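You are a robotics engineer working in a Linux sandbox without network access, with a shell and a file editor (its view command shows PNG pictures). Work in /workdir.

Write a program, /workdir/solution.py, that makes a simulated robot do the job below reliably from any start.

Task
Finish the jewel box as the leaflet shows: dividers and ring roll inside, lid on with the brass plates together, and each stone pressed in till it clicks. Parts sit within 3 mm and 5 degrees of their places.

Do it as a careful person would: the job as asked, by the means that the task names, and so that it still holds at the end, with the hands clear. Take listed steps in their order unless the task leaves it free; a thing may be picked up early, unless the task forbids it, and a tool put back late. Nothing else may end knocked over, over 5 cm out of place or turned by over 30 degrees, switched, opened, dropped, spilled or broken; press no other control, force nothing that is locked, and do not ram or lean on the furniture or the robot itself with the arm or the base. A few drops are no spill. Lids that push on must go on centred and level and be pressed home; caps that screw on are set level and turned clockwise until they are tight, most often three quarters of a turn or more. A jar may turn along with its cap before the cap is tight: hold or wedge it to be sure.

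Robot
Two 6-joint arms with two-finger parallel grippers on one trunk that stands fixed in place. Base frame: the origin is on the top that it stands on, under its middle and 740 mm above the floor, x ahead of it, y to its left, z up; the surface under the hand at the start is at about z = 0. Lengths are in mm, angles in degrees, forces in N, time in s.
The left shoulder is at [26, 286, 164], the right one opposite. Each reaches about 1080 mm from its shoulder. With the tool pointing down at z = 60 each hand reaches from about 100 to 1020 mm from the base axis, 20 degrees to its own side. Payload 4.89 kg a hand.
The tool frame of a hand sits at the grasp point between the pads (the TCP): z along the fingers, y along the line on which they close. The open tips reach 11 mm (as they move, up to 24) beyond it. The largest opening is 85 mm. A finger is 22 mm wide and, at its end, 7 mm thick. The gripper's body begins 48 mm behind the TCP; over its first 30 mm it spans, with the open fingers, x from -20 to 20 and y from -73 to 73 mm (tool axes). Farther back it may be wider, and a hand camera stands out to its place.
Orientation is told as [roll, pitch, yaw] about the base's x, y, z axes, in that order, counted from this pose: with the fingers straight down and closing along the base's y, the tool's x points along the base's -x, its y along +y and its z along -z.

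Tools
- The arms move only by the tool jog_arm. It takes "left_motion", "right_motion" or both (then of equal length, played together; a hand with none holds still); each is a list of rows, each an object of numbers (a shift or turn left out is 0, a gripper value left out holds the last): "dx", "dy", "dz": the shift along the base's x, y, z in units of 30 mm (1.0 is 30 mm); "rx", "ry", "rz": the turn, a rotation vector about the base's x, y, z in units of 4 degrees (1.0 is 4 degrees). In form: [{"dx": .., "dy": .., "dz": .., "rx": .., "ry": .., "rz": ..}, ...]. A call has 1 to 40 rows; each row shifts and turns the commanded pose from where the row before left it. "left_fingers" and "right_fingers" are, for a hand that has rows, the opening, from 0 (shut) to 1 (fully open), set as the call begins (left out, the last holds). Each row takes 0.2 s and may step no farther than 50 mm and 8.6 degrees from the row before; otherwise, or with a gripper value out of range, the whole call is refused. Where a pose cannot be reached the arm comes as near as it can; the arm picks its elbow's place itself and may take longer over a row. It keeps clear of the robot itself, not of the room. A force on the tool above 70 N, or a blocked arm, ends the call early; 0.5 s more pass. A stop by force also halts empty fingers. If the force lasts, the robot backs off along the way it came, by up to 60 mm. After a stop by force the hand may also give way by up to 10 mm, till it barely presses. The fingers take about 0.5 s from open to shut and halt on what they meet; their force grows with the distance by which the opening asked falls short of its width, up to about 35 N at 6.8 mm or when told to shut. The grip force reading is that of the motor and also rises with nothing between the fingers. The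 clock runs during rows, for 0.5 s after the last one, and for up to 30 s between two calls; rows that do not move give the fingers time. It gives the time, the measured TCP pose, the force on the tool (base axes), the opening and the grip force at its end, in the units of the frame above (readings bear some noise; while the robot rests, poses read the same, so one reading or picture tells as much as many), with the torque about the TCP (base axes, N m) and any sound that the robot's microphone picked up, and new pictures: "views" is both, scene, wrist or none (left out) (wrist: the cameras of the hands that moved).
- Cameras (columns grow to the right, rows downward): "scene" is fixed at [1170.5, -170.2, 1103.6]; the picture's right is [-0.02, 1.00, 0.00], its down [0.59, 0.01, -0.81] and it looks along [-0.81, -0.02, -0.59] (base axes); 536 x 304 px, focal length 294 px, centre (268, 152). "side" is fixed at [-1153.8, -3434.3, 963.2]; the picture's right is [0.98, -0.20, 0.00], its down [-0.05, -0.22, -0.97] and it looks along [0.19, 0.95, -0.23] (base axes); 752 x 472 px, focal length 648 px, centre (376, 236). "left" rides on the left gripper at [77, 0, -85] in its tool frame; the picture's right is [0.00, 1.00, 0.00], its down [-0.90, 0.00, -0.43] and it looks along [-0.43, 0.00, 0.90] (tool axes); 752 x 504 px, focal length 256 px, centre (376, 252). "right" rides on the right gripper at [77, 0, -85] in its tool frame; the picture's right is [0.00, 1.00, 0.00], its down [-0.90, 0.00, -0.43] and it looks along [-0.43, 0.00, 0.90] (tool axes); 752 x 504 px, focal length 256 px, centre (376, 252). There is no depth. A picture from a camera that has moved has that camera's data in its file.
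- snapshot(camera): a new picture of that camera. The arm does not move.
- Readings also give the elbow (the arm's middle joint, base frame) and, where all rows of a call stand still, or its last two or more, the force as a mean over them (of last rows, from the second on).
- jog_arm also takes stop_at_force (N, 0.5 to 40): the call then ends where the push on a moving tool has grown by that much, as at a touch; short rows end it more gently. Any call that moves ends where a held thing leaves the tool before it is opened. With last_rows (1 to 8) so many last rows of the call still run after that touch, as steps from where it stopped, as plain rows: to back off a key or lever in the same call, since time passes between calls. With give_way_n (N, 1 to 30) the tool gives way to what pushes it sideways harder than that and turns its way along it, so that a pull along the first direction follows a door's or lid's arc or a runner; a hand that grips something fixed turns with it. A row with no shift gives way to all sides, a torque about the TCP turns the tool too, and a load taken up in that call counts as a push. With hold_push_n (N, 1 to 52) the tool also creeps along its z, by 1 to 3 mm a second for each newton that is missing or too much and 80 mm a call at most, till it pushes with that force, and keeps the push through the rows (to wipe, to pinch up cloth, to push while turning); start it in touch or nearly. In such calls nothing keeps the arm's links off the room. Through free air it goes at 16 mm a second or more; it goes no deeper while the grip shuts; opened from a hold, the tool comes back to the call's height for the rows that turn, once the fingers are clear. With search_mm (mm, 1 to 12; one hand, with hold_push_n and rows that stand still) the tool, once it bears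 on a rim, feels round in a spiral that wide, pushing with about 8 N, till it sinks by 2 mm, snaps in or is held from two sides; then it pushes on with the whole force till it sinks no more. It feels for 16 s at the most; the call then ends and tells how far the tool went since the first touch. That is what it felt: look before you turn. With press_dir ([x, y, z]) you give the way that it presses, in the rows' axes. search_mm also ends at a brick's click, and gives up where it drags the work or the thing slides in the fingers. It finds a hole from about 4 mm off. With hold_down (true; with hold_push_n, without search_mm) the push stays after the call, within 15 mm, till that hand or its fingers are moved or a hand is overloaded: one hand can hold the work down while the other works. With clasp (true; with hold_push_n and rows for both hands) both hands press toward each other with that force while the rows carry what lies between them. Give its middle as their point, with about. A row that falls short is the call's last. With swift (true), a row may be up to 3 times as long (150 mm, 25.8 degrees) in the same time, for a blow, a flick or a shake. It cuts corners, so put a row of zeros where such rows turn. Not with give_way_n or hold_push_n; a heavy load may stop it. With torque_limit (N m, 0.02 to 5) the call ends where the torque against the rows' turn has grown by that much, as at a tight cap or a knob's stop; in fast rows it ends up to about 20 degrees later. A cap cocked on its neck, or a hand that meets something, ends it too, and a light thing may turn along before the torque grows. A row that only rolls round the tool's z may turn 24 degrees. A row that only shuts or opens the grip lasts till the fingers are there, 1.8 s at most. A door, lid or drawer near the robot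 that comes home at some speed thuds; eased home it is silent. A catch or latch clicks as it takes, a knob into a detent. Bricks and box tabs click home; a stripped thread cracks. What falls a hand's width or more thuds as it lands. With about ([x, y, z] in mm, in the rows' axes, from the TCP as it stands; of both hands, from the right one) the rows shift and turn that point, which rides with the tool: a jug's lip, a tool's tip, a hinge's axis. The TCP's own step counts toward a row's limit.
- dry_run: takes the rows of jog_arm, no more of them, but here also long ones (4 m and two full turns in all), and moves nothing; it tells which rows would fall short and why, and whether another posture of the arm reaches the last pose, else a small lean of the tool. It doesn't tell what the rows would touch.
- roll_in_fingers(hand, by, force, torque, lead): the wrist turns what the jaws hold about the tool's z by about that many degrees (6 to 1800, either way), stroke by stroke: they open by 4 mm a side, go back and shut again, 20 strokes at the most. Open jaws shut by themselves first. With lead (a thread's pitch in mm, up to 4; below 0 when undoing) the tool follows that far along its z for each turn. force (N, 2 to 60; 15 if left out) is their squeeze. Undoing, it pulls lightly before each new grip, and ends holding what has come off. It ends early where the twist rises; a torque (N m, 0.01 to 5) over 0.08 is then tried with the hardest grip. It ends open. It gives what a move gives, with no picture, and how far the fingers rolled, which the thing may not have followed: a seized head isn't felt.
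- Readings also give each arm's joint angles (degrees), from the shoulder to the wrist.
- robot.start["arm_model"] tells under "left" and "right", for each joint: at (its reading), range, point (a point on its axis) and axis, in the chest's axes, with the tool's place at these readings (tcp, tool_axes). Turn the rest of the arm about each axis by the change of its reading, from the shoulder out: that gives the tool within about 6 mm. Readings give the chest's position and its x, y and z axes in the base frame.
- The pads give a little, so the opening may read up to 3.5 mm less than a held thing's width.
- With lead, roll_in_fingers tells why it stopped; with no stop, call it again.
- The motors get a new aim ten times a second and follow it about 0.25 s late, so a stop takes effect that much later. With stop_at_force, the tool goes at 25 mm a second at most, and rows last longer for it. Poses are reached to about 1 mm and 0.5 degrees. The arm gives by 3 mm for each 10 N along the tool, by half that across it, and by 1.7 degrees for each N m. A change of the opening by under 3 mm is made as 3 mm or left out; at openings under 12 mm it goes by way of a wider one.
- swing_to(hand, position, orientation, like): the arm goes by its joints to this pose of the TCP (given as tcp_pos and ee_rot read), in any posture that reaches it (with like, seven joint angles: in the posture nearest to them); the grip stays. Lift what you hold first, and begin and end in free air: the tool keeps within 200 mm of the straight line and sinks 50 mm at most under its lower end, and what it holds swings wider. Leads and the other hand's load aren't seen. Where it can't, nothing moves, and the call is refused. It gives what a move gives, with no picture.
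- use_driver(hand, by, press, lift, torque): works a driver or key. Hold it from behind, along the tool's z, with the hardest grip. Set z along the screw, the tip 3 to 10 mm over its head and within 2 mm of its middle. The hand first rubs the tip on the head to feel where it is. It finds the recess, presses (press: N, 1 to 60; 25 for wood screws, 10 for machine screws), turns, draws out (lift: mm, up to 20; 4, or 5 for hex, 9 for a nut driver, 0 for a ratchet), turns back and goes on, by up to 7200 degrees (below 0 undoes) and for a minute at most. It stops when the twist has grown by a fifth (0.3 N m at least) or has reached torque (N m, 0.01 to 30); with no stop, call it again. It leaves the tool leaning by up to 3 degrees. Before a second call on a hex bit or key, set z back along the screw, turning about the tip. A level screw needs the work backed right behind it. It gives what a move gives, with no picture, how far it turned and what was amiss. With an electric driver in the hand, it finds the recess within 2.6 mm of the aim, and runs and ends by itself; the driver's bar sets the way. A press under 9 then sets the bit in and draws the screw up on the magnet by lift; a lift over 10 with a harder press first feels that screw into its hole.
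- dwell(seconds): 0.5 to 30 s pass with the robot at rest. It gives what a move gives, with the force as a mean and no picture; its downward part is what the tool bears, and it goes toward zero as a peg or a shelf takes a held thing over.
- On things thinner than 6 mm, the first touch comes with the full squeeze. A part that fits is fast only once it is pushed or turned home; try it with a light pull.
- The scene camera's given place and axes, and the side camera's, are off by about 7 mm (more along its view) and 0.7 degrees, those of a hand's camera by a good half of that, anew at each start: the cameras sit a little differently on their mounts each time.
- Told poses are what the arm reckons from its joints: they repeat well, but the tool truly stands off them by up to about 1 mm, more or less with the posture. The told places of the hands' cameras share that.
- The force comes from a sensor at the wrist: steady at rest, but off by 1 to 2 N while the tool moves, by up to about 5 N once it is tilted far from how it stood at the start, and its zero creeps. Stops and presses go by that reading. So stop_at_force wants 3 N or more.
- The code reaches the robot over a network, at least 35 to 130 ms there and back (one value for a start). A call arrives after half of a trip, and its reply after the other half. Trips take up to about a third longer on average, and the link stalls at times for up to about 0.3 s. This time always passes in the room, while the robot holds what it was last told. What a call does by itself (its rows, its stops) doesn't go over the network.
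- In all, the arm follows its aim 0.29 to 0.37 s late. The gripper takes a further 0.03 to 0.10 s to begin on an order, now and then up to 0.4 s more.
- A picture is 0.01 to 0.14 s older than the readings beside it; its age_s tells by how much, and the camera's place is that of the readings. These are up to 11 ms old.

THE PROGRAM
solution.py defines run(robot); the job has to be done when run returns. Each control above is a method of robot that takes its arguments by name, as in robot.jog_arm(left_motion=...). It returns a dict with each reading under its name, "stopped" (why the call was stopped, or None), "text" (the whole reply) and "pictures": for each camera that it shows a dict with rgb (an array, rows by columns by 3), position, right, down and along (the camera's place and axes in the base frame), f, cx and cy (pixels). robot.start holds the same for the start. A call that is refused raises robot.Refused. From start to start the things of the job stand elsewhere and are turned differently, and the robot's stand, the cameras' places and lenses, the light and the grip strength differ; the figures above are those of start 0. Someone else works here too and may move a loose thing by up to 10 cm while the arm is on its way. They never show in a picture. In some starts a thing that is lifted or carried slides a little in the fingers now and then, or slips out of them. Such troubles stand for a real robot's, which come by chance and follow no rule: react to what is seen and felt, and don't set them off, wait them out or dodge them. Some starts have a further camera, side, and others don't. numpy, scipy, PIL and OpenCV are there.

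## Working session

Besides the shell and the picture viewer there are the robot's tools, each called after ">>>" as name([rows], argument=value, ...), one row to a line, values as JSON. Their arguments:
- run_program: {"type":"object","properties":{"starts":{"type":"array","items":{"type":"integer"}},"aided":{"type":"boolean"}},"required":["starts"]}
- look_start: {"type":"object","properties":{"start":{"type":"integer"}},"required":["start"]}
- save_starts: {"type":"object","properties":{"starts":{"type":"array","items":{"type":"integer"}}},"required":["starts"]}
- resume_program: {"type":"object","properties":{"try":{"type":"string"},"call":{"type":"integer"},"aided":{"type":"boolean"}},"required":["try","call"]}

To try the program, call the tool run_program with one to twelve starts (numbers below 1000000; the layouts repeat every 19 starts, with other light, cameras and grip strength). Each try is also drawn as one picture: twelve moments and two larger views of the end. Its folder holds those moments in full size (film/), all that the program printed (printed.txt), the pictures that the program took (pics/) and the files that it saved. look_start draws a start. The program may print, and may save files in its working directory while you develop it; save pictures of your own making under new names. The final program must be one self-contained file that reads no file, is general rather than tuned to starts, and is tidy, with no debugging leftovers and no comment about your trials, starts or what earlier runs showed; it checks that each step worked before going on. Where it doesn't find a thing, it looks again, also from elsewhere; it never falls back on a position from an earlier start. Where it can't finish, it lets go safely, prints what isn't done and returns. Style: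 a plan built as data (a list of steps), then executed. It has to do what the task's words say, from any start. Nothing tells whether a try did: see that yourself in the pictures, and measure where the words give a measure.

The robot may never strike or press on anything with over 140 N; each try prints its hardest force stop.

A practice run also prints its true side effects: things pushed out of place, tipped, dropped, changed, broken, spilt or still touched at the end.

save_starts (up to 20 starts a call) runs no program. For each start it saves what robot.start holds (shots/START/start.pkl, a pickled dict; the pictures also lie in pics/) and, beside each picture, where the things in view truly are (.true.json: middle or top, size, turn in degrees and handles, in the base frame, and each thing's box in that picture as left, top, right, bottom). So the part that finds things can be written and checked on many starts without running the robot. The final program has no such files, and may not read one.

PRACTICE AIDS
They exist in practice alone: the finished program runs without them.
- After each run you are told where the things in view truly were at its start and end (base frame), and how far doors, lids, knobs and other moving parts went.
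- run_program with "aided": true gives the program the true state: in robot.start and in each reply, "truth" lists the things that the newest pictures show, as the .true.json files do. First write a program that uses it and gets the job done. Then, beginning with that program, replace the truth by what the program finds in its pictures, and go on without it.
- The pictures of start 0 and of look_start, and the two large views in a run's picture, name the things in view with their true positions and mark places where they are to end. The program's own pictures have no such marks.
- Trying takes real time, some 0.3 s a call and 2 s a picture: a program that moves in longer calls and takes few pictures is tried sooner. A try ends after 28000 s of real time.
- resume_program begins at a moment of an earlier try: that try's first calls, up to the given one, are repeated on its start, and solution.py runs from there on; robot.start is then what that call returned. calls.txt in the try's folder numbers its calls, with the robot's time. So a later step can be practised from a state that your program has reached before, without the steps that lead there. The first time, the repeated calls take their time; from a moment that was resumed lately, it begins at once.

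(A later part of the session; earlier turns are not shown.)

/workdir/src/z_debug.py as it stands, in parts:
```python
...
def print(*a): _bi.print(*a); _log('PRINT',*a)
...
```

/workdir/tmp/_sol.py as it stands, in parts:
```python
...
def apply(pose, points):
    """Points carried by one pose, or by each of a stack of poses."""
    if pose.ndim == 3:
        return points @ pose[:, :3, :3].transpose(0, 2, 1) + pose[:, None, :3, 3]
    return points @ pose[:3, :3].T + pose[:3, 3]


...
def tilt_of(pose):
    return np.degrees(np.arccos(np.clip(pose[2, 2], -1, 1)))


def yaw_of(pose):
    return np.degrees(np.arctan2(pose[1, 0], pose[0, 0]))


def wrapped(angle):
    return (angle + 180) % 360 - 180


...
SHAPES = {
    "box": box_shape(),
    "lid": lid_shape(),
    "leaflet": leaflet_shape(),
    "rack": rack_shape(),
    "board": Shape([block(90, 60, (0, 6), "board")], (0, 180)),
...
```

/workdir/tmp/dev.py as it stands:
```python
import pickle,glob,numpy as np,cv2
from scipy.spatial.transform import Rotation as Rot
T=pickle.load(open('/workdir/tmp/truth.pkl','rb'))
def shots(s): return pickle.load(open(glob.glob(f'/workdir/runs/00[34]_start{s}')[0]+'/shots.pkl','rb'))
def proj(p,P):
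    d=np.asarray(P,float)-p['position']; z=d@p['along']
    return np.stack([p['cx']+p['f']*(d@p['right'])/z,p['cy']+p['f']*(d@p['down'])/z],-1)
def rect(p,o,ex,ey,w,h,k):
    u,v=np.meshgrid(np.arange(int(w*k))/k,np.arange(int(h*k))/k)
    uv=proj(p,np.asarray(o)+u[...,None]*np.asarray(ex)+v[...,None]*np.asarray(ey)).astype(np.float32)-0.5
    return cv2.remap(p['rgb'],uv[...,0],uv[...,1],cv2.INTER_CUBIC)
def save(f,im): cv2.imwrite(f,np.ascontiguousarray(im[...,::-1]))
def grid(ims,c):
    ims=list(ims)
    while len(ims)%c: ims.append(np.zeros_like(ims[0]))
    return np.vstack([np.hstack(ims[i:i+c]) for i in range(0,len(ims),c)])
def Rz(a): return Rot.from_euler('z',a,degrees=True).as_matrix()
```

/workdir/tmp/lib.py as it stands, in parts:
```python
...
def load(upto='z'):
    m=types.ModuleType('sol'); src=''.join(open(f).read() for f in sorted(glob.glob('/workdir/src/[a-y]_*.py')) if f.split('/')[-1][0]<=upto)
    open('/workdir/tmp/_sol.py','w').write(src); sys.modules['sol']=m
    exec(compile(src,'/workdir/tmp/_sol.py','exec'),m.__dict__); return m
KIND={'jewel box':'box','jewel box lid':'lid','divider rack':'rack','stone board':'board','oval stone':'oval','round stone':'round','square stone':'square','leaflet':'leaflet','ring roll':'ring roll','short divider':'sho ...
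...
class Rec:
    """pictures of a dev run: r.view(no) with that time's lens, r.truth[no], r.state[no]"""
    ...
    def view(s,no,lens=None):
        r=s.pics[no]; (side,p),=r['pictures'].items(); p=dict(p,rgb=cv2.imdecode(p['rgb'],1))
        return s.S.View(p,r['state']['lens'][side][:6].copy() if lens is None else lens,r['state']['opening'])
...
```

```bash
cd /workdir; cat src/c_views.py src/d_fit.py; cat tmp/lib.py tmp/sum.sh tmp/ed.py
```

```text
# ---------------------------------------------------------------- pictures

# Each stuff's colours lie along a line through (brightness, redness, blueness): logarithms,
# taken relative to the table top near by.
COLOURS = {
    "table": [(0.15, 0, 0), (-0.55, 0.02, -0.02)],
    "board": [(-0.45, -0.07, 0.18), (-0.8, -0.07, 0.18)],
    "paper": [(0.25, -0.03, 0.1), (-0.15, -0.04, 0.11)],
    "black": [(-1.0, -0.08, 0.17), (-1.5, -0.04, 0.1), (-2.6, 0, 0.03)],
    "wood": [(-0.5, 0.07, 0.09), (-0.9, 0.21, 0), (-1.3, 0.33, -0.12), (-2.2, 0.62, -0.08),
             (-2.3, 0.3, -0.05)],
    "velvet": [(-0.7, 0.32, 0.2), (-1.05, 0.63, 0.28), (-1.3, 0.8, 0.35), (-1.7, 0.65, 0.17)],
    "brass": [(0.4, 0, -0.15), (0.25, 0.03, -0.35), (-0.55, 0.18, -0.52), (-1.3, 0.26, -0.66)],
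    "pine": [(-0.12, 0.12, -0.13), (-0.35, 0.16, -0.18), (-1.1, 0.27, -0.38)],
    "purple": [(-0.1, 0.08, 0.38), (-0.6, 0.3, 0.8), (-0.8, 0.45, 1.0), (-1.5, 0.35, 0.6)],
    "teal": [(-0.07, -0.4, 0.13), (-0.5, -1.1, 0.15), (-1.2, -0.85, 0.05)],
    "orange": [(-0.1, 0.3, -0.2), (-0.35, 0.38, -0.4), (-0.6, 0.45, -0.8), (-0.85, 0.5, -1.3),
               (-1.3, 0.52, -0.9)],
    "red": [(-0.25, 0.45, -0.04), (-0.75, 0.9, -0.02), (-1.3, 1.2, -0.1)],
    "blue": [(-0.5, -0.22, 0.4), (-0.9, -0.45, 0.6), (-1.4, -0.55, 0.7)],
    "joint cap": [(0.15, -0.42, 0.33), (-0.3, -0.34, 0.27), (-0.8, -0.28, 0.21)],
}
GRID_LOW, GRID_STEP, GRID_SIZE = np.array([-3, -1.4, -1.5]), np.array([0.1, 0.02, 0.02]), (38, 140, 140)
MOUNT = shift(76.7, 0, -84.8) @ turn(y=-25.43) @ turn(z=90)    # the camera in the tool frame
WORKTOP = np.array([(-20, -620), (720, 560)])                  # where parts are looked for


@lru_cache(None)
def colour_table():
    """For every colour of a grid, how likely it is of each stuff."""
    grid = (np.indices(GRID_SIZE).reshape(3, -1).T * GRID_STEP + GRID_LOW).astype(np.float32)
    likely = np.zeros((len(grid), len(STUFFS)), np.float32)
    for stuff, line in COLOURS.items():
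        nearest = np.inf
        for a, b in zip(line, line[1:]):
            for colour in np.linspace(a, b, 7):
                spread = 0.032 + 0.09 * norm(colour[1:]) + 0.02 * max(0, -colour[0] - 0.8)
                scale = np.float32([1 / 0.2, 1 / spread, 1 / spread])
                nearest = np.minimum(nearest, (((grid - np.float32(colour)) * scale) ** 2).sum(1))
        likely[:, STUFFS.index(stuff)] = (1 + nearest / 6) ** -5
    return likely / (likely.sum(1, keepdims=True) + 0.002)


def tones(rgb):
    """Brightness, redness and blueness."""
    logs = np.log(rgb.astype(np.float32) + 6)
    return np.dstack([logs.mean(2), logs[..., 0] - logs[..., 1], logs[..., 2] - logs[..., 1]])


def on_worktop(points):
    return ((points[..., :2] > WORKTOP[0]) & (points[..., :2] < WORKTOP[1])).all(-1)


class View:
    """A picture of a hand camera.

    `lens` corrects the camera's told place by a shift and a turn.  It is shared by all views
    of that camera and gets better as they are fitted.
    """

    def __init__(self, picture, lens, opening):
        self.rgb, self.lens, self.focus = picture["rgb"], lens, float(picture["f"])
        self.size = np.array(self.rgb.shape[1::-1])
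        self.middle = np.array([picture["cx"], picture["cy"]]) - 0.5
        self.told = shift(*picture["position"])
        axes = np.array([picture["right"], picture["down"], picture["along"]]).T
        self.told[:3, :3] = Rotation.from_matrix(axes).as_matrix()
        self.tool = self.told @ inv(MOUNT)
        self.hand = (hand_shape(round(opening)), self.tool)
        self.layers = {}

    def camera(self, lens=None):
        lens = self.lens if lens is None else lens
        return self.told @ shift(*lens[:3]) @ turn(*lens[3:])

    @property
    def eye(self):
        return apply(self.told, self.lens[:3])

    def project(self, points, lens=None):
        pose = self.camera(lens)
        local = (points - pose[:3, 3]) @ pose[:3, :3]
        return local[..., :2] / np.maximum(local[..., 2:], 1e-3) * self.focus + self.middle

    def rays(self, pixels):
        local = np.c_[(pixels - self.middle) / self.focus, np.ones(len(pixels))]
        return unit(local) @ self.camera()[:3, :3].T

    def lattice(self, step):
        """The pixels of every step-th row and column."""
        columns, rows = (np.arange(0, size, step) for size in self.size)
        return np.dstack(np.meshgrid(columns, rows))

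    def on_level(self, pixels, height):
        """Where these pixels' rays meet a level plane."""
        rays = self.rays(pixels)
        return self.eye + rays * (height - self.eye[2]) / np.minimum(rays[:, 2:], -1e-3)

    def inside(self, pixels, margin=0):
        return ((pixels >= margin) & (pixels <= self.size - 1 - margin)).all(-1)

    @cached_property
    def smooth(self):
        return cv2.GaussianBlur(self.rgb.astype(np.float32), (0, 0), 0.7)

    @cached_property
    def white(self):
        """The table's own colour across the picture, carried on under what covers it."""
        lattice = self.lattice(8)
        small = tones(cv2.resize(self.rgb, lattice.shape[1::-1], interpolation=cv2.INTER_AREA))
        ground = self.on_level(lattice.reshape(-1, 2) + 3.5, 0).reshape(*lattice.shape[:2], 3)
        top = on_worktop(ground) & (np.hypot(small[..., 1], small[..., 2] + 0.07) < 0.13)
        if top.sum() < 50:
            return np.float32([5.1, 0, -0.07])
        bright = small[top & (small[..., 0] > np.percentile(small[top, 0], 80) - 0.45)]
        warm = bright[bright[:, 2] < np.percentile(bright[:, 2], 20) + 0.05]
        white = np.broadcast_to(np.median(warm, 0), small.shape)
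        for blur in (9, 6, 5):
            off = small - white
            table = on_worktop(ground) & (off[..., 0] > -0.35) & (norm(off[..., 1:], axis=2) < 0.06)
            weight = table.astype(np.float32)
            white = ((cv2.GaussianBlur(small * weight[..., None], (0, 0), blur) + 0.02 * white) /
                     (cv2.GaussianBlur(weight, (0, 0), blur)[..., None] + 0.02))
        return cv2.resize(white, tuple(self.size))

    @cached_property
    def shares(self):
        """For each pixel, how likely it shows each stuff.

        A stone's glints count as stone, and what is printed on paper as paper too.
        """
        cell = np.rint((tones(self.smooth) - self.white - GRID_LOW) / GRID_STEP).astype(int)
        shares = colour_table()[np.ravel_multi_index(cell.transpose(2, 0, 1), GRID_SIZE, "clip")]
        for stuff in map(STUFFS.index, ("purple", "teal", "orange")):
            filled = np.zeros(shares.shape[:2], np.uint8)
            for outline in outlines(shares[..., stuff] > 0.6, 10):
                cv2.fillConvexPoly(filled, cv2.convexHull(outline), 1)
            shares[cv2.erode(filled, np.ones((3, 3))) > 0] = np.eye(len(STUFFS))[stuff]
        paper = STUFFS.index("paper")
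        sheets = cv2.morphologyEx(np.uint8(shares[..., paper] > 0.5), cv2.MORPH_OPEN, np.ones((3, 3)))
        shares[..., paper] = np.maximum(
            shares[..., paper], cv2.drawContours(0 * sheets, outlines(sheets, 2000), -1, 1, -1))
        return shares

    def drawn(self, bodies):
        """Depth and stuff of the hand and these bodies, drawn coarsely and a little too wide."""
        lattice = self.lattice(3)
        depth = np.full(lattice.shape[:2], 1e5, np.float32)
        stuff = np.zeros(lattice.shape[:2], np.uint8)
        for shape, pose in [self.hand, *bodies]:
            key = id(shape), pose.round(2).tobytes(), self.lens.round().tobytes()
            if key not in self.layers:
                own, stuffs, _, _ = cast([(shape, pose)], self.eye, self.rays(lattice.reshape(-1, 2) + 1))
                own = np.minimum(own, 1e5).astype(np.float32).reshape(depth.shape)
                stuffs = stuffs.astype(np.uint8).reshape(depth.shape)
                wider = np.ones((3, 3))
                self.layers[key] = (cv2.erode(own, wider),
                                    np.where(own < 1e5, stuffs, cv2.dilate(stuffs, wider)))
            own, stuffs = self.layers[key]
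            depth, stuff = np.minimum(depth, own), np.where(own < depth, stuffs, stuff)
        return [cv2.resize(image, tuple(self.size), interpolation=cv2.INTER_NEAREST)
                for image in (depth, stuff)]


def sample(image, pixels):
    """The image's values at a 2-D array of pixels."""
    return cv2.remap(image, pixels.astype(np.float32), None, cv2.INTER_LINEAR,
                     borderMode=cv2.BORDER_REPLICATE)


def outlines(mask, least):
    """The outlines of a mask's patches of at least so many pixels."""
    found = cv2.findContours(mask.astype(np.uint8), cv2.RETR_EXTERNAL, cv2.CHAIN_APPROX_SIMPLE)[0]
    return [outline for outline in found if cv2.contourArea(outline) >= least]


# ---------------------------------------------------------------- fitting shapes to pictures

class Evidence:
    """How well the colours in some views speak for a shape here or there, among known bodies.

    Lenient evidence takes any colour for the shape's but that of what it might lie on.
    """

    def __init__(self, shape, views, others, lenient=False):
        self.shape, self.maps = shape, []
        ground = [stuff for stuff in map(STUFFS.index, ("table", "board")) if stuff not in shape.stuffs]
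        for view in views:
            depth, behind = view.drawn(others)
            gains = {}
            for stuff in shape.stuffs:
                gain = 2 * view.shares[..., stuff] - 1
                explained = (behind == stuff) | (behind == STUFFS.index("paper"))
                gains[stuff] = np.where(explained, np.minimum(gain, 0), gain)
            if lenient:
                gains = dict.fromkeys(gains, 1 - 2 * view.shares[..., ground].sum(2))
            self.maps.append((view, depth, gains))

    @staticmethod
    def _in_sight(view, depth, x, y, z):
        """Columns, rows and distances of points in the camera's frame, and whether they show."""
        distance, scale = np.sqrt(x * x + y * y + z * z), view.focus / np.maximum(z, 1)
        column, row = x * scale + float(view.middle[0]), y * scale + float(view.middle[1])
        return column, row, distance, distance < cv2.remap(depth, column, row, cv2.INTER_NEAREST) + 6

    def at(self, points):
        """For a 2-D array of points, how surely the views show the shape's colours there."""
        total, count = 0, 0.5
        for view, depth, gains in self.maps:
            local = apply(inv(view.camera()), points).astype(np.float32)
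            column, row, _, seen = self._in_sight(view, depth, *local.transpose(2, 0, 1))
            best = np.maximum.reduce(list(gains.values()))
            total = total + seen * cv2.remap(best, column, row, cv2.INTER_LINEAR)
            count = count + seen
        return total / count

    def rate(self, poses):
        """For each pose: the area that agrees less the area that does not, the area seen, and all."""
        skin, normals, stuffs = self.shape.skin
        score = area = whole = 0
        for view, depth, gains in self.maps:
            local = (inv(view.camera()) @ poses)[:, :3].transpose(1, 0, 2).astype(np.float32)
            column, row, distance, seen = self._in_sight(
                view, depth, *(local[..., :3] @ np.float32(skin.T) + local[..., 3:]))
            eye = inv(poses)[:, :3] @ np.r_[view.eye, 1]
            facing = np.maximum(eye @ normals.T - (skin * normals).sum(1), 0) / distance ** 3
            facing *= self.shape.unhidden[((eye - self.shape.centre) @ DIRECTIONS.T).argmax(1)]
            whole, facing = whole + facing.sum(1) / len(self.maps), facing * seen
            area = area + facing.sum(1)
            for stuff, gain in gains.items():
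                score = score + (facing * cv2.remap(gain, column, row, cv2.INTER_LINEAR)) @ (stuffs == stuff)
        return score, area, whole

    def agreement(self, pose):
        """Like rate, but for one pose and pixel by pixel: agreeing less other pixels, and all."""
        score = area = 0
        for view, depth, gains in self.maps:
            corners = view.project(apply(pose, self.shape.points))
            step = 1 + int(self.shape.radius / 45)
            low, high = np.clip([corners.min(0) // step * step, corners.max(0)], 0, view.size - 1)
            pixels = np.mgrid[int(low[0]):int(high[0]):step, int(low[1]):int(high[1]):step]
            column, row = pixels.reshape(2, -1)
            own, stuffs, _, _ = cast([(self.shape, pose)], view.eye, view.rays(np.c_[column, row]))
            seen = own < depth[row, column] + 6
            area += seen.sum() * step ** 2
            score += sum(gain[row, column] @ (seen & (stuffs == stuff))
                         for stuff, gain in gains.items()) * step ** 2
        return score, area

    def climb(self, pose, spread, rounds=6):
        """The best pose near this one, by sampling ever closer around the best."""
        chance, spread = np.random.default_rng(0), np.array(spread, float)
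        middle = np.zeros(6)
        for _ in range(rounds):
            changes = np.vstack([middle, middle + spread * chance.normal(size=(79, 6))])
            poses = np.array([nudged(pose, change, self.shape.centre) for change in changes])
            score = self.rate(poses)[0]
            best = np.argsort(-score)[:8]
            middle, spread = changes[best].mean(0), 0.3 * spread + 0.7 * changes[best].std(0)
        return poses[best[0]], score[best[0]]


Edges = namedtuple("Edges", "view points pixels across length before after")


def expected_edges(view, shape, pose, others, outline_only=False):
    """The shape's edges that the view should show, with the stuff on either side."""
    point, along, one, two = shape.edges.transpose(1, 0, 2)
    way = apply(inv(pose), view.eye) - point
    sees_one, sees_two = (one * way).sum(1) > 0, (two * way).sum(1) > 0
    sharp = (sees_one != sees_two) | (sees_one & ((one * two).sum(1) < 0.8))
    point, along = point[sharp], along[sharp]
    world = apply(pose, point)
    pixels = view.project(world)
    step = view.project(apply(pose, point + along)) - pixels
    across = unit(step) @ [[0, 1], [-1, 0]]
    bodies = [(shape, pose), view.hand, *others]
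    offsets = np.array([0, -0.3, 0.3, -3, 3])[:, None, None]
    hits = cast(bodies, view.eye, view.rays((pixels + offsets * across).reshape(-1, 2)))
    depth, stuff, normal, number = (hit.reshape(5, len(point), *hit.shape[1:]) for hit in hits)
    depth = np.minimum(depth, 1e5)
    shows = ((stuff[1] != stuff[2]) | ((normal[1] * normal[2]).sum(1) < 0.8) |
             (abs(depth[1] - depth[2]) > 4))
    keep = (shows & view.inside(pixels, 8) & (depth[0] > norm(world - view.eye, axis=1) - 1) &
            (number[1:3] == 0).any(0) & (number != 1).all(0))
    if outline_only:
        keep &= (number[1:3] != 0).any(0)
    return Edges(view, point[keep], pixels[keep], across[keep], norm(step[keep], axis=1),
                 stuff[1, keep], stuff[2, keep])


def found_edges(edges, reach):
    """How far off each expected edge the likeliest true one lies, and how clear it is (0 to 1)."""
    view, count = edges.view, len(edges.points)
    if not count:
        return np.zeros(0), np.zeros(0)
    steps = np.arange(-np.ceil(reach) - 2, np.ceil(reach) + 2.1, 0.5)
    line = edges.pixels[:, None] + steps[:, None] * edges.across[:, None]
    along = (edges.across @ [[0, 1], [-1, 0]])[:, None]
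    colours = np.mean([sample(view.smooth, line + k * along) for k in (-1, 0, 1)], 0)
    slope = norm(colours[:, 6:-2] - colours[:, 2:-6], axis=2)
    level = colours[:, 4:-4].mean(2)
    clear = slope / (slope + 0.08 * level + 4)
    cell = np.clip(np.rint(line), 0, view.size - 1).astype(int)
    side = (view.shares[cell[..., 1], cell[..., 0], edges.before[:, None]] -
            view.shares[cell[..., 1], cell[..., 0], edges.after[:, None]])
    fitting = np.clip(side[:, :-8] - side[:, 8:], -1, 1)
    steps = steps[4:-4]
    merit = np.sqrt(slope) * clear * (1.3 + fitting) * np.exp(-0.5 * (steps / reach) ** 2)
    merit[:, 1:-1] *= (slope[:, 1:-1] >= slope[:, :-2]) & (slope[:, 1:-1] >= slope[:, 2:])
    row, peak = np.arange(count), 1 + merit[:, 1:-1].argmax(1)
    a, b, c = (slope[row, peak + k] for k in (-1, 0, 1))
    offset = steps[peak] + 0.25 * np.clip((a - c) / np.minimum(a - 2 * b + c, -1e-6), -1, 1)
    return offset, clear[row, peak] * (merit[row, peak] > 0) * (fitting[row, peak] > -0.5)


def edge_support(shape, pose, views, others):
    """The length of expected edge that is there less the length that is not, and all of it."""
    support = total = 0
    for view in views:
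        edges = expected_edges(view, shape, pose, others)
        offset, clear = found_edges(edges, 2)
        support += (np.minimum(1.3 * clear, 1) * np.exp(-0.5 * (offset / 0.7) ** 2) - 0.35) @ edges.length
        total += edges.length.sum()
    return support, total


LEVEL = (20, 20, 0.01, 0.01, 0.01, 10)     # how far a pose may be off: shifts and turns
NEARLY_LEVEL = (20, 20, 0.15, 0.05, 0.05, 10)
FREE = (20, 20, 10, 10, 10, 10)
LENS_PLAY = np.array([4, 4, 6, 0.5, 0.5, 0.5])


def fit(bodies, views, others, play, reaches=(4, 2.5, 1.5), frame=np.eye(4), calibrate=False):
    """The poses at which the bodies' edges best meet those in the views.

    `play` is taken along the axes of `frame`.  With `calibrate` the views' lens is fitted too.
    Edges are sought within each of `reaches` (pixels) in turn, from afar only the outline.
    """
    axes, lens = frame[:3, :3], views[0].lens
    scale = np.r_[np.tile(play, len(bodies)), LENS_PLAY if calibrate else []]
    state = np.r_[np.zeros(6 * len(bodies)), lens if calibrate else []]

    def poses_of(values):
        return [nudged(pose, np.r_[axes @ change[:3], axes @ change[3:]], shape.centre)
                for (shape, pose), change in zip(bodies, values[:6 * len(bodies)].reshape(-1, 6))]

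    def misses(values):
        poses, trial = poses_of(values), values[-6:] if calibrate else None
        return np.concatenate([((edges.view.project(apply(poses[index], edges.points), trial) -
                                 edges.pixels) * edges.across).sum(1) - offset
                               for index, edges, offset, _ in seen])

    for reach in reaches:
        now = [(shape, pose) for (shape, _), pose in zip(bodies, poses_of(state))]
        seen = []
        for (index, body), view in product(enumerate(now), views):
            edges = expected_edges(view, *body, now[:index] + now[index + 1:] + others, reach > 5)
            seen.append((index, edges, *found_edges(edges, reach)))
        trust = np.concatenate([clear ** 2 * edges.length / 3 for _, edges, _, clear in seen])
        start = state
        base = misses(start)
        slopes = np.array([(misses(start + 0.01 * step) - base) / 0.01 for step in np.eye(len(state))]).T
        for width in np.geomspace(reach, reach / 4, 6):
            weight = trust / (1 + ((base + slopes @ (state - start)) / width) ** 2) ** 2
            weighted = slopes.T * weight
            state = np.linalg.solve(weighted @ slopes + np.diag(scale ** -2),
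                                    weighted @ (slopes @ start - base))
        if calibrate:
            lens[:] = state[-6:]
    return poses_of(state)
import sys,glob,pickle,types,time
import numpy as np, cv2
from dev import T,shots,save,grid
def load(upto='z'):
    m=types.ModuleType('sol'); src=''.join(open(f).read() for f in sorted(glob.glob('/workdir/src/[a-y]_*.py')) if f.split('/')[-1][0]<=upto)
    open('/workdir/tmp/_sol.py','w').write(src); sys.modules['sol']=m
    exec(compile(src,'/workdir/tmp/_sol.py','exec'),m.__dict__); return m
KIND={'jewel box':'box','jewel box lid':'lid','divider rack':'rack','stone board':'board','oval stone':'oval','round stone':'round','square stone':'square','leaflet':'leaflet','ring roll':'ring roll','short divider':'short divider','long divider':'long divider'}
PAL=np.array([(200,200,200),(120,120,200),(255,255,255),(40,40,40),(150,90,40),(255,0,90),(255,255,0),(255,200,150),(190,60,255),(0,255,255),(255,130,0),(255,0,0),(0,0,255),(120,200,255)],np.float32)
def classmap(v): 
    s=v.shares; return (s@PAL+(1-s.sum(2))[...,None]*[0,160,0]).clip(0,255).astype(np.uint8)
KIND.update({'scrap tray':'tray','cracked bead':'bead'})
def err(S,kind,pose,truth):
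    """(xy error, z error, yaw error, tilt, true tilt) against the nearest true thing of that kind"""
    sh=S.SHAPES[kind]; c=S.apply(pose,sh.centre if kind!='leaflet' else np.array([0,0,132.]))
    ts=[t for t in truth if KIND.get(t['name'])==kind]
    if not ts: return None
    t=min(ts,key=lambda t:np.linalg.norm(c-t['centre'])); d=c-t['centre']
    y=min((S.wrapped(S.yaw_of(pose)+sp-t['yaw']) for sp in sh.spins),key=abs) if kind not in('round','bead') else 0
    return np.hypot(*d[:2]),d[2],y,S.tilt_of(pose),t['tilt']
def overlay(S,v,bodies,others=(),k=1,crop=None):
    im=cv2.resize(v.rgb,None,fx=k,fy=k,interpolation=cv2.INTER_CUBIC)
    for i,(sh,p) in enumerate(bodies):
        e=S.expected_edges(v,sh,p,list(bodies[:i])+list(bodies[i+1:])+list(others))
        for u in e.pixels: cv2.circle(im,tuple(np.rint((u+.5)*k-.5).astype(int).tolist()),0 if k<3 else 1,(0,255,0),-1)
    if crop:
        u=np.clip(v.project(S.apply(bodies[0][1],bodies[0][0].centre)),crop,v.size-crop).astype(int)
        im=im[(u[1]-crop)*k:(u[1]+crop)*k,(u[0]-crop)*k:(u[0]+crop)*k]
    return im
class Rec:
    """pictures of a dev run: r.view(no) with that time's lens, r.truth[no], r.state[no]"""
    def __init__(s,S,run):
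        d=glob.glob(f'/workdir/runs/{run}*')[0] if isinstance(run,str) else glob.glob(f'/workdir/runs/{run[0]:03d}_start{run[1]}')[0]
        s.S=S; s.start,s.rec=pickle.load(open(d+'/rec.pkl','rb')); s.pics={r['no']:r for n,kw,r in s.rec if isinstance(r,dict) and 'no' in r}
        s.truth={k:r.get('truth',[]) for k,r in s.pics.items()}; s.state={k:r['state'] for k,r in s.pics.items()}
    def view(s,no,lens=None):
        r=s.pics[no]; (side,p),=r['pictures'].items(); p=dict(p,rgb=cv2.imdecode(p['rgb'],1))
        return s.S.View(p,r['state']['lens'][side][:6].copy() if lens is None else lens,r['state']['opening'])
    def scene(s,no):
        st=s.state[no]; th=[s.S.Thing(k) for k,_,_ in st['things']]
        for t,(k,p,b) in zip(th,st['things']): t.own_pose=p; t.base=None if b is None else th[b]
        return s.S.Scene(th)
    def true(s,no,kind):
        S=s.S; out=[]
        for t in s.truth[no]:
            if KIND.get(t['name'])==kind:
                out.append(S.shift(*t['centre'])@S.turn(z=t['yaw'])@S.shift(*-S.SHAPES[kind].centre))
        return out
class Fake:
    class Refused(Exception): pass
    def __init__(s,start): s.start=start
    def dry_run(s,**k): return {'text':''}
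def job_at(S,r,no):
    """a Job in the state of picture no (offline, dry_run always agrees)"""
    j=S.Job(Fake(r.start)); st=r.state[no]; j.scene=r.scene(no)
    for t in j.scene.things:
        if t.kind=='lid' and t.base is None and any(o.base is t for o in j.scene.things): t.level=S.LID_FOOT
    for n,kw,rep in r.rec:
        if rep is r.pics[no]: break
        if isinstance(rep,dict) and 'left_tcp_pos' in rep:
            for a in j.arms: a.read(rep)
    for a in j.arms: a.lens[:]=st['lens'][a.side]; a.calibrated=bool(a.lens.any())
    j.arm=next(a for a in j.arms if a.side==st['side'])
    if st['load'] is not None: j.arm.load=j.scene.things[st['load']]; j.arm.hold=st['hold']
    return j
#!/bin/sh
# sum.sh RUN : the notable lines of each start's log
for d in /workdir/runs/$1_start*; do echo "== $d $(grep END $d/log.txt)"; grep -E "PRINT|REFUSED|Traceback|Error|SLID|search_mm|click_in|SABO|set_down|final False|sits.*False" $d/log.txt | sed -e 's/held:.*ERR/E/' -e "s/jog {'hold_push_n.*-1\]}/SEARCH/" | cut -c1-${2:-150} | head -${3:-25}; done
def sub(f,a,b,n=1):
    f='/workdir/src/'+f; s=open(f).read(); assert s.count(a)>=1,(f,a); open(f,'w').write(s.replace(a,b) if n==0 else s.replace(a,b,n))
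def cut(f,a,b,new):
    f='/workdir/src/'+f; s=open(f).read(); i=s.index(a); j=s.index(b,i) if b else len(s); open(f,'w').write(s[:i]+new+s[j:])
```

```bash
cd /workdir; ls runs; cat tmp/t_hold3.py; for s in 0 1 4 9; do echo; echo "== $s"; grep -E "check_hold" runs/013_start$s/log.txt | cut -c1-190 | head -30; done
```

```text
002_start0
003_start0
003_start1
003_start2
003_start3
003_start4
003_start5
003_start6
003_start7
003_start8
003_start9
004_start10
004_start11
004_start12
004_start13
004_start14
004_start15
004_start16
004_start17
004_start18
005_start4
006_start4
007_start13
008_start0
009_start0
010_start0
010_start4
011_start0
011_start1
011_start4
011_start9
012_start0
012_start1
012_start4
012_start9
013_start0
013_start1
013_start4
013_start9
from lib import *
np.set_printoptions(suppress=True,precision=1,linewidth=200)
S=load(); out={}; ims=[]
for run,st in [(a,b) for a in (12,13) for b in (0,1,4,9)]:
    r=Rec(S,(run,st)); prev=None
    for no in r.pics:
        s=r.state[no]; first=prev is None; prev=s['load']
        if s['load'] is None or not first: continue
        v=r.view(no); sc=r.scene(no); part=sc.things[s['load']]; shape=part.shape; others=sc.bodies(part); held=v.tool@s['hold']
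        if S.tilt_of(held)>3 or S.tilt_of(v.tool)<175: continue
        ev=S.Evidence(shape,[v],others)
        def trial(x):
            pose=S.fit([(shape,v.tool@S.shift(x)@s['hold'])],[v],others,(2,.3,.01,.01,.01,.1),(4,2.5,1.5),v.tool)[0]
            su,l=S.edge_support(shape,pose,[v],others); c,a=ev.agreement(pose)
            return round(su/max(l,1)+.5*c/max(a,1),2),round((np.linalg.inv(v.tool)@pose-s['hold'])[0,3],1)
        e=err(S,part.kind,held,r.truth[no]); b=max(trial(x) for x in(0,3,-3,6,-6)); n=trial(0)
        out.setdefault(part.kind,[]).append(f"{run}/{st}/{no}:{n[1]}({n[0]})"+(f"->{b[1]}({b[0]})" if abs(b[1]-n[1])>.5 else '')+(f" T{e[4]}" if e[4]>1 else ''))
        if (part.kind=='square' and len(ims)<3) or (part.kind=='round' and e[4]>5): ims.append(overlay(S,v,[(shape,held)],others,k=4,crop=45))
for k,v in out.items(): print(k,' '.join(v))
save('a.png',grid(ims,4))

== 0
[38 p11 t70] check_hold short divider 0.69 0.75  d [ 1.5  0.1 -2.4] [0.1 2.2 0.1] w6.1 held: [385.2, 96.4, 68.6] y-69.7 T0.3 ERR [0.2, 0.4, 0.6] y0.3 trueT0
[69 p16 t128] check_hold long divider 0.56 0.74 SLID d [ 1.6  0.  -3.2] [-0.   2.1  0.1] w6.1 held: [363.9, 89.2, 71.4] y-160.4 T2.0 ERR [-1.1, 0.2, 3.4] y-0.4 trueT1
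[76 p17 t139] check_hold long divider 0.49 0.81 SLID d [-0.3  0.1 -3. ] [ 0.  -9.1  0.1] w6.1 held: [365.3, 89.3, 71.6] y-160.1 T9.0 ERR [-0.7, 0.3, 4.6] y-0.1 trueT11
[85 p18 t153] check_hold long divider 0.7 0.84  d [ 0.   0.  -2.8] [ 0.  -6.7 -0.1] w6.1 held: [365.4, 88.9, 68.7] y-160.0 T0.2 ERR [-0.6, -0.1, 3.7] y-0.0 trueT8
[96 p19 t184] check_hold long divider 0.36 0.46  d [0.9 0.  0.1] [-0.   0.4  0.1] w6.1 held: [262.8, 270.6, 30.3] y-120.2 T0.4 ERR [0.8, 1.6, -7.7] y-0.2 trueT22
[121 p23 t230] check_hold long divider 0.32 0.33  d [-0.5  0.  -0.7] [-0.1  4.8  0.1] w6.1 held: [265.6, 30.6, 91.8] y129.2 T90.1 ERR [-0.4, 0.6, 0.8] y-142.8 trueT90
[144 p27 t268] check_hold long divider 0.63 0.63  d [-0.8 -0.   0.7] [ 0.  -0.5 -0. ] w6.1 held: [265.5, 31.0, 35.0] y120.1 T0.1 ERR [0.5, 1.0, -0.0] y0.1 trueT180
[165 p31 t301] check_hold long divider 0.32 0.36  d [0.3 0.  0.1] [-0.  -2.8  0. ] w6.1 held: [264.0, 28.8, 92.1] y101.0 T90.2 ERR [-0.0, -0.2, 0.1] y-8.0 trueT90
[188 p35 t337] check_hold long divider 0.55 0.72 SLID d [-1.   0.  -0.4] [ 0.1  0.3 -0. ] w6.1 held: [265.2, 29.8, 36.3] y-0.2 T0.2 ERR [0.2, -0.2, 0.3] y-0.2 trueT0
[229 p43 t415] check_hold long divider 0.75 0.88  d [ 0.2  0.2 -2. ] [ 0.3  1.8 -0.1] w6.1 held: [286.8, 168.3, 69.3] y170.5 T0.3 ERR [-1.2, 0.3, 0.3] y-0.5 trueT0
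[259 p48 t459] check_hold ring roll 0.62 0.79 SLID d [-2.5 -0.   3.7] [ 0.2 -4.1 -0.2] w80.0 held: [432.2, 29.5, 28.7] y60.4 T3.9 ERR [2.2, -0.5, -2.3] y0.4 trueT0
[280 p52 t488] check_hold ring roll 0.49 0.56  d [ 0.1  0.2 -1. ] [ 0.   1.  -0.2] w35.8 held: [257.1, 147.1, 68.9] y-9.2 T0.2 ERR [0.1, 0.1, -1.1] y-0.2 trueT0
[310 p56 t533] check_hold lid 0.7 0.72  d [ 0.4  0.1 -0.2] [-0.   0.   0.2] w20.8 held: [325.6, 151.1, 90.1] y170.7 T0.2 ERR [-0.4, 1.1, -0.9] y-0.3 trueT0
[343 p62 t591] check_hold oval 0.77 0.86  d [ 0.4  0.  -0.2] [-0.  8.  0.] w22.1 held: [234.1, 184.7, 91.8] y-18.9 T0.3 ERR [-0.9, 0.7, 0.8] y0.1 trueT0
[370 p66 t630] check_hold oval 0.57 0.8 SLID d [ 0.5  0.1 -0.3] [-0.   7.2  0. ] w22.1 held: [337.0, 147.9, 93.1] y160.8 T7.5 ERR [-1.0, -0.1, 1.1] y0.8 trueT1
[410 p71 t703] check_hold round 0.04 0.6 SLID d [-1.5  0.1 -1. ] [-0.  9. -0.] w21.1 held: [412.9, -209.4, 32.0] y0.2 T8.8 ERR [0.9, 0.6, 1.0] y3.2 trueT24
[429 p75 t731] check_hold round 0.81 0.89  d [-0.4  0.1  0.4] [-0.   9.5 -0. ] w20.8 held: [246.2, 148.8, 93.2] y40.2 T0.4 ERR [-0.8, 0.8, 0.2] y-0.8 trueT0
[454 p79 t768] check_hold round 0.55 0.84 SLID d [ 0.6 -0.   0.5] [-0.  -0.1  0. ] w20.8 held: [297.6, 130.5, 91.5] y70.5 T0.1 ERR [-0.4, 0.5, 0.5] y-6.5 trueT0
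[476 p83 t813] check_hold square 0.14 0.19  d [ 0.8  0.  -1.2] [-0.   4.7 -0. ] w19.2 held: [269.0, 210.4, 90.1] y70.3 T0.3 ERR [-0.0, 0.4, -0.9] y-0.7 trueT0
[502 p87 t848] check_hold square 0.19 0.34 SLID d [ 0.  -0.   0.1] [-0.   4.6  0. ] w18.9 held: [315.2, 188.4, 90.4] y65.6 T4.7 ERR [-0.8, 0.4, -0.6] y-0.4 trueT0

== 1
[41 p11 t69] check_hold short divider 0.45 0.64 SLID d [-0.7  0.1 -2.5] [ 0.  -0.4  0.1] w6.0 held: [313.9, 4.8, 71.4] y79.9 T0.5 ERR [-0.1, 0.8, 2.4] y-0.1 trueT1
[66 p16 t109] check_hold long divider 0.71 0.87 SLID d [ 1.7  0.2 -1.9] [0. 1. 0.] w6.0 held: [290.6, 10.7, 70.7] y170.1 T0.8 ERR [-0.4, 0.7, 1.7] y0.1 trueT0
[75 p17 t122] check_hold long divider 0.74 0.81  d [ 1.4  0.  -2.9] [ 0.  -4.5 -0. ] w6.0 held: [291.9, 9.8, 68.9] y170.1 T0.1 ERR [-1.1, 0.8, 0.9] y0.1 trueT6
[84 p18 t138] check_hold long divider 0.61 0.91 SLID d [-0.3  0.1 -3.1] [ 0.  -9.3  0. ] w6.0 held: [292.7, 10.4, 72.1] y170.1 T9.5 ERR [-1.3, 1.4, 2.1] y0.1 trueT12
[125 p26 t190] check_hold ring roll 0.39 0.58 SLID d [-0.5  0.3 -2. ] [0.  1.6 0.1] w36.0 held: [263.4, -8.5, 69.7] y169.8 T1.7 ERR [0.4, 1.5, 0.7] y-0.2 trueT0
[152 p30 t227] check_hold lid 0.49 0.53  d [-1.1  0.3  0.4] [-0.   0.  -0.3] w20.7 held: [279.5, -66.1, 90.1] y170.1 T0.1 ERR [0.5, 0.9, 0.1] y0.1 trueT0
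[188 p36 t274] check_hold oval 0.77 0.92  d [ 0.7  0.  -1.5] [-0.   8.9  0. ] w21.9 held: [239.0, 21.1, 92.8] y-9.6 T0.3 ERR [-0.0, 1.1, 0.8] y0.4 trueT0
[223 p44 t341] check_hold oval 0.74 0.9 SLID d [-0.3 -0.1 -0.7] [ 0.  8. -0.] w21.9 held: [348.4, 1.1, 92.4] y169.8 T8.0 ERR [0.4, 0.1, 1.4] y-2.2 trueT1
[255 p48 t389] check_hold round 0.79 0.86  d [-0.1 -0.  -0.2] [ 0.   9.1 -0. ] w20.7 held: [262.4, -16.3, 92.9] y-9.8 T0.4 ERR [0.4, 0.7, 0.9] y-5.8 trueT1
[346 p64 t520] check_hold round 0.91 1.04  d [ 0.6  0.1 -1.3] [-0.   8.6  0. ] w20.7 held: [318.1, -22.4, 92.0] y20.8 T0.1 ERR [0.1, 0.6, 1.0] y-1.2 trueT0
[370 p68 t558] check_hold square -0.28 0.07 SLID d [ 1.4  0.  -2.3] [ 0.   0.1 -0. ] w19.2 held: [186.9, -121.0, 30.0] y-60.1 T89.9 ERR [-2.1, -1.0, 1.0] y-0.1 trueT90
[393 p72 t590] check_hold square 0.03 0.14  d [ 1.9  0.1 -1.7] [0.  6.7 0. ] w18.9 held: [189.4, -120.5, 29.6] y30.1 T0.1 ERR [0.4, 0.5, -0.4] y0.1 trueT0
[501 p91 t719] check_hold square 0.14 0.2  d [-0.2  0.1 -0.9] [-0.   5.6  0. ] w18.9 held: [275.8, 50.6, 91.0] y80.6 T0.3 ERR [-0.2, 0.6, -0.0] y-0.4 trueT0

== 4
[39 p11 t69] check_hold short divider 0.59 0.76 SLID d [-1.6  0.1 -1. ] [-0.   1.8  0.1] w5.9 held: [338.2, 103.0, 69.3] y175.1 T1.8 ERR [0.2, 0.0, 1.3] y0.1 trueT0
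[63 p16 t103] check_hold long divider 0.86 0.94  d [-0.1  0.2 -1.2] [0.  1.4 0.1] w5.9 held: [334.4, 81.1, 68.4] y-94.4 T0.4 ERR [0.4, 0.1, 0.4] y-0.4 trueT0
[105 p25 t178] check_hold ring roll 0.42 0.48  d [-0.3 -0.1 -0.4] [-0.  -0.8  0.1] w35.9 held: [357.8, 52.6, 67.7] y85.0 T0.1 ERR [0.8, 0.6, -1.3] y0.0 trueT0
[124 p29 t211] check_hold lid 0.69 0.71  d [ 0.1 -0.1 -0. ] [ 0.1  0.1 -0.3] w20.4 held: [309.8, 112.3, 90.1] y-94.9 T0.2 ERR [-0.2, 0.3, 0.1] y-0.9 trueT0
[177 p38 t276] check_hold oval 0.64 0.9 SLID d [ 1.1 -0.1 -1.3] [ 0.   8.8 -0. ] w21.8 held: [329.4, 27.4, 93.8] y85.7 T8.6 ERR [-0.6, 0.4, 1.8] y-0.3 trueT0
[232 p49 t351] check_hold oval 0.44 0.92 SLID d [ 1.4 -0.  -1.1] [ 0.   8.8 -0. ] w21.8 held: [338.5, 136.5, 92.9] y-94.4 T8.9 ERR [-0.5, 0.5, 1.9] y0.6 trueT1
[261 p53 t404] check_hold round 0.82 0.84  d [ 0.9 -0.  -1.2] [-0.  -0.7  0. ] w20.7 held: [366.0, 53.4, 92.3] y-4.3 T0.2 ERR [-0.0, 0.4, 1.3] y-7.3 trueT0
[281 p57 t430] check_hold round 0.71 0.87 SLID d [0.7 0.  0.2] [-0.  -9.5 -0. ] w20.7 held: [368.4, 104.7, 92.0] y-19.2 T9.5 ERR [0.4, -0.3, -0.0] y-1.2 trueT0
[321 p62 t482] check_hold square 0.38 0.49  d [-1.4 -0.   1.2] [-0.   3.1  0. ] w18.9 held: [300.1, 56.8, 91.0] y86.0 T0.3 ERR [0.1, 0.8, -0.0] y-0.0 trueT0
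[343 p66 t514] check_hold square 0.33 0.52 SLID d [-1.2 -0.1  1. ] [-0.   2.9  0. ] w18.9 held: [304.9, 111.5, 90.2] y85.7 T2.7 ERR [0.9, 1.5, -0.8] y-0.3 trueT0

== 9
[43 p11 t75] check_hold short divider 0.32 0.54 SLID d [ 1.   0.  -0.4] [-0.   2.1 -0. ] w6.1 held: [388.2, 73.3, 68.8] y81.1 T2.1 ERR [0.2, -0.7, 1.8] y0.1 trueT0
[49 p12 t83] check_hold short divider 0.56 0.62  d [-0.3 -0.1 -0.3] [-0.  -3.6  0. ] w6.1 held: [388.0, 71.9, 68.6] y81.6 T0.2 ERR [0.0, -0.1, 1.6] y-0.4 trueT6
[55 p13 t94] check_hold short divider 0.46 0.69 SLID d [ 0.1 -0.  -0.4] [-0.  -9.1  0.1] w6.1 held: [388.2, 71.7, 69.1] y81.1 T9.0 ERR [0.2, 0.7, 2.1] y0.1 trueT19
```

```bash
cd /workdir/tmp; cat > t_slides.py <<'E'
from lib import *
np.set_printoptions(suppress=True,precision=1,linewidth=200)
S=load()
for run,st in [(10,4),(11,4),(12,4),(13,4),(11,9),(12,9),(11,1),(12,1),(11,0),(12,0)]:
    try: r=Rec(S,(run,st))
    except Exception as e: print(run,st,e); continue
    prev=None; out=[]
    for no in r.pics:
        s=r.state[no]; first=prev is None; prev=s['load']
        if s['load'] is None or not first: continue
        kind=s['things'][s['load']][0]; v=r.view(no); held=v.tool@s['hold']; sh=S.SHAPES[kind]
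        c=S.apply(held,sh.centre); ts=[t for t in r.truth[no] if KIND.get(t['name'])==kind]
        if not ts: continue
        t=min(ts,key=lambda t:np.linalg.norm(c-t['centre'])); d=v.tool[:3,:3].T@(t['centre']-c)
        y=min((S.wrapped(t['yaw']-S.yaw_of(held)+sp) for sp in sh.spins),key=abs)
        if np.abs(d).max()>1.6 or abs(t['tilt']-S.tilt_of(held))>2 or (abs(y)>1.2 and kind!='round'): out.append(f"{no}:{kind} {d} y{y:.1f} T{t['tilt']}/{S.tilt_of(held):.0f}")
    print(run,st,out)
E
OMP_NUM_THREADS=1 python t_slides.py; grep -h -E "slipped|left the tool" ../runs/01*_start*/log.txt | cut -c1-200; ls ../runs/013_start4; cat ../runs/013_start4/printed.txt | head -20
```

```text
10 4 []
11 4 []
12 4 ['20:long divider [ 0.4 -0.6  1.7] y-0.6 T0/0', '40:oval [0.4 0.  0.6] y4.0 T0/0', '51:oval [ 0.9 -0.8  0.5] y1.9 T0/0', '56:oval [ 0.3 -0.1 -0.1] y-3.9 T0/0', '65:oval [ 1.3 -0.1  0.1] y2.2 T1/0']
13 4 []
11 9 []
12 9 ['30:oval [0.5 0.1 0.2] y2.8 T1/0']
11 1 []
12 1 ['51:oval [ 0.4 -0.1  0.5] y-1.5 T1/0']
11 0 []
12 0 ['30:oval [-0.4 -0.5  0.2] y4.1 T0/0', '35:oval [-0.7 -0.5  0.7] y2.8 T0/0']
[216 p41 t341]    jog {} [214.3, 15.1, 48.7] F [0.4, 1.4, -0.2] w 0.0 stopped in row 4 (right hand): the held thing left the tool; the commanded pose is now the measured one  
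[216 p41 t341] PRINT oval: the oval stone slipped out of the fingers
[70 p15 t113]    jog {} [390.1, 256.2, 95.6] F [0.3, 0.2, -0.2] w 0.0 stopped in row 7 (left hand): the held thing left the tool; the commanded pose is now the measured one  
[70 p15 t113] PRINT long divider: the long divider slipped out of the fingers
[180 p38 t285] PRINT oval: the oval stone slipped out of the fingers
calls.txt
film
film.png
log.txt
pics
printed.txt
rec.pkl
solution.py
oval: the arm fell short
oval: the oval stone slipped out of the fingers
oval: the arm fell short
oval: the arm fell short
The box is finished.
```

```bash
cd /workdir; grep -n -E "blocked|PRINT|dry" runs/013_start1/log.txt | cut -c1-330 | head -40; tail -32 runs/013_start1/log.txt | cut -c1-170 | head -14
```

```text
54:[102 p22 t161] PRINT ring roll: the ring roll has moved
117:[280 p51 t439] PRINT round: the arm fell short
118:[282 p51 t442]    jog {'left_fingers': 1.0} [179.1, -335.0, 187.6] F [-0.2, 0.3, -0.5] w 85.2 stopped in row 8 (left hand): the arm was blocked (arm near the other arm); the commanded pose is now the measured one  
119:[282 p51 t442] PRINT round: the hand was stopped on its way
120:[283 p51 t442]    dry left hand would fall short: row 15 (row 15: the arm would meet the other arm; short by 52.0 mm and 0.0 degrees; no clear posture reaches the last pose from here; it does 
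126:[298 p54 t461] PRINT round: the arm fell short
132:[311 p57 t477] PRINT round: the arm fell short
133:[313 p57 t480]    jog {'left_fingers': 1.0} [174.6, -333.0, 186.9] F [-1.0, 0.2, -0.3] w 85.2 stopped in row 10 (left hand): the arm was blocked (arm near the other arm); the commanded pose is now the measured one  
134:[313 p57 t480] PRINT round: the hand was stopped on its way
135:[314 p57 t480]    dry left hand would fall short: row 15 (row 15: the arm would meet the other arm; short by 53.0 mm and 0.0 degrees; no clear posture reaches the last pose from here; it does 
141:[330 p60 t500] PRINT round: the arm fell short
173:[410 p75 t616] PRINT square: the arm fell short
179:[431 p78 t640] PRINT square: the arm fell short
185:[445 p81 t656] PRINT square: the arm fell short
191:[465 p84 t679] PRINT square: the arm fell short
197:[483 p87 t700] PRINT square: the arm fell short
209:[513 p92 t736]    dry left hand would fall short: row 17 (row 17: the arm would meet the other arm; short by 96.0 mm and 0.0 degrees; no clear posture reaches the last pose from here; it does 
210:[514 p92 t736]    dry left hand would fall short: row 19 (row 19: the arm would meet the other arm; short by 45.0 mm and 0.0 degrees; no clear posture reaches the last pose from here; it does 
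212:[517 p93 t742] PRINT square: the square stone is out of reach
215:[526 p95 t771] PRINT square: the square stone is out of reach
218:[532 p97 t781] PRINT square: the square stone is out of reach
220:[538 p98 t800]    dry left hand would fall short: row 17 (row 17: the arm would meet the other arm; short by 96.0 mm and 0.0 degrees; no clear posture reaches the last pose from here; it does 
221:[539 p98 t800]    dry left hand would fall short: row 19 (row 19: the arm would meet the other arm; short by 43.0 mm and 0.0 degrees; no clear posture reaches the last pose from here; it does 
223:[542 p99 t806] PRINT square: the square stone is out of reach
226:[548 p101 t818] PRINT square: the square stone is out of reach
229:[557 p103 t848] PRINT square: the square stone is out of reach
232:[563 p105 t858] PRINT square: the square stone is out of reach
234:[569 p106 t877]    dry left hand would fall short: row 17 (row 17: the arm would meet the other arm; short by 96.0 mm and 0.0 degrees; no clear posture reaches the last pose from here; it does 
236:[572 p107 t883] PRINT square: the square stone is out of reach
239:[578 p109 t894] PRINT square: the square stone is out of reach
242:[587 p111 t923] PRINT square: the square stone is out of reach
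245:[593 p113 t933] PRINT square: the square stone is out of reach
247:[599 p114 t951]    dry left hand would fall short: row 17 (row 17: the arm would meet the other arm; short by 98.0 mm and 0.0 degrees; no clear posture reaches the last pose from here; it does 
249:[602 p115 t957] PRINT square: the square stone is out of reach
251:[603 p115 t964] PRINT Not done: square
[539 p98 t800]    dry left hand would fall short: row 19 (row 19: the arm would meet the other arm; short by 43.0 mm and 0.0 degrees; no clear posture reaches the last po
[542 p99 t806] settle square v2 [  0.8  104.49] [245.5, -448.5, 6.9] y70.8 T0.0 ERR [0.5, 1.5, -0.1] y-0.2 trueT0
[542 p99 t806] PRINT square: the square stone is out of reach
[545 p100 t812] settle square v1 [ 0.93 56.59] [245.6, -448.2, 6.9] y71.7 T180.0 ERR [0.6, 1.8, -0.1] y0.7 trueT0
[548 p101 t818] settle square v2 [  0.77 237.42] [245.5, -448.4, 6.9] y70.6 T0.0 ERR [0.5, 1.6, -0.1] y-0.4 trueT0
[548 p101 t818] PRINT square: the square stone is out of reach
[554 p102 t843] settle square v1 [ 0.97 63.07] [245.0, -449.1, 6.9] y72.3 T0.0 ERR [0.0, 0.9, -0.1] y1.3 trueT0
[557 p103 t848] settle square v2 [  0.82 308.19] [244.9, -449.1, 6.9] y72.1 T0.0 ERR [-0.1, 0.9, -0.1] y1.1 trueT0
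[557 p103 t848] PRINT square: the square stone is out of reach
[560 p104 t853] settle square v1 [ 0.98 93.61] [245.4, -449.4, 6.9] y69.9 T0.0 ERR [0.4, 0.6, -0.1] y-1.1 trueT0
[563 p105 t858] settle square v2 [  0.83 261.4 ] [245.1, -449.4, 6.9] y72.1 T0.0 ERR [0.1, 0.6, -0.1] y1.1 trueT0
[563 p105 t858] PRINT square: the square stone is out of reach
[568 p106 t877] settle square v1 [ 0.94 36.86] [245.0, -447.9, 6.9] y74.4 T180.0 ERR [-0.0, 2.1, -0.1] y3.4 trueT0
[569 p106 t877]    dry left hand would fall short: row 17 (row 17: the arm would meet the other arm; short by 96.0 mm and 0.0 degrees; no clear posture reaches the last p
```

```bash
cd /workdir/tmp; cat > t_near.py <<'E'
from lib import *
S=load()
for s in range(19):
    o=[]
    for t in (T[s] if isinstance(T[s],list) else T[s].values()):
        k=KIND.get(t['name'])
        if k in S.HOLDS or k=='box':
            c=np.array(t['centre'][:2]); dl=np.linalg.norm(c-[60,420]); dr=np.linalg.norm(c-[60,-420]); dm=np.linalg.norm(c)
            if min(dl,dr)<235 or dm<170: o.append(f"{k}({c[0]:.0f},{c[1]:.0f}){'L' if dl<235 else 'R' if dr<235 else 'M'}{min(dl,dr) if min(dl,dr)<235 else dm:.0f}")
    print(s,' '.join(o))
r=Rec(S,(13,1)); print(r.start['arm_model']['right']['range'], r.start['arm_model']['right']['at'])
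E
OMP_NUM_THREADS=1 python t_near.py; sed -n 110,121p ../runs/013_start1/log.txt | cut -c1-420
```

```text
0 oval(159,-8)M159
1 round(159,-262)R186 square(245,-450)R187
2 
3 round(151,-222)R218 round(279,-436)R220 oval(123,-88)M151
4 ring roll(171,283)L176 round(141,46)M148
5 
6 square(196,-251)R217
7 oval(282,-357)R231
8 ring roll(154,264)L182 oval(169,-299)R163 round(112,62)M128
9 square(126,39)M132
10 ring roll(230,267)L229 round(237,-266)R235 round(179,-349)R139
11 oval(101,-33)M106 oval(98,-236)R188 square(62,-104)M121
12 box(193,265)L204
13 oval(35,99)M105 round(127,-304)R134 square(44,-88)M98
14 oval(173,-351)R132 round(116,-249)R180
15 ring roll(222,299)L202
16 ring roll(87,265)L157 oval(192,-353)R148 oval(86,-90)M124 square(37,-230)R191
17 ring roll(200,311)L177 oval(281,-350)R232
18 ring roll(106,-88)M138 square(174,-317)R154
[[-170.0, 170.0], [-95.0, 112.0], [0.0, 0.0], [2.0, 164.0], [-66.0, 273.0], [-170.0, 170.0], [-175.0, 175.0]] [-12.9, 4.65, 0.0, 84.29, 88.98, 90.08, -12.91]
[261 p48 t399]    jog {'stop_at_force': 18} [265.5, -13.7, 84.2] F [0.2, -0.3, -1.6] w 20.7 stopped in row 8 (right hand): TOUCH  snap
[263 p48 t402] perform round True ==========
[269 p49 t425] settle round v1 [ 0.97 26.42] [159.3, -261.2, 8.4] y-2.3 T180.0 ERR [0.3, 0.8, 0.4] y1.7 trueT0
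[272 p50 t427] settle round v2 [  0.93 372.71] [159.3, -261.1, 8.4] y-8.1 T0.0 ERR [0.3, 0.9, 0.4] y-4.1 trueT0
[273 p50 t427] choose_move round left cost 14 final True open 39 tooltilt 0
[275 p51 t430] refit round 0.88 [159.5, -261.1, 8.0] y-8.1 T0.0 ERR [0.5, 0.9, 0.0] y-4.1 trueT0
[277 p51 t434]    jog {'stop_at_force': 8} [159.4, -261.3, 31.3] F [-0.6, 0.4, 0.8] w 39.3   
[280 p51 t439] PRINT round: the arm fell short
[282 p51 t442]    jog {'left_fingers': 1.0} [179.1, -335.0, 187.6] F [-0.2, 0.3, -0.5] w 85.2 stopped in row 8 (left hand): the arm was blocked (arm near the other arm); the commanded pose is now the measured one  
[282 p51 t442] PRINT round: the hand was stopped on its way
[283 p51 t442]    dry left hand would fall short: row 15 (row 15: the arm would meet the other arm; short by 52.0 mm and 0.0 degrees; no clear posture reaches the last pose from here; it does 
[286 p52 t444] settle round v1 [ 0.98 46.62] [159.6, -261.9, 8.4] y-7.5 T180.0 ERR [0.6, 1.1, 0.4] y-6.5 trueT0
```

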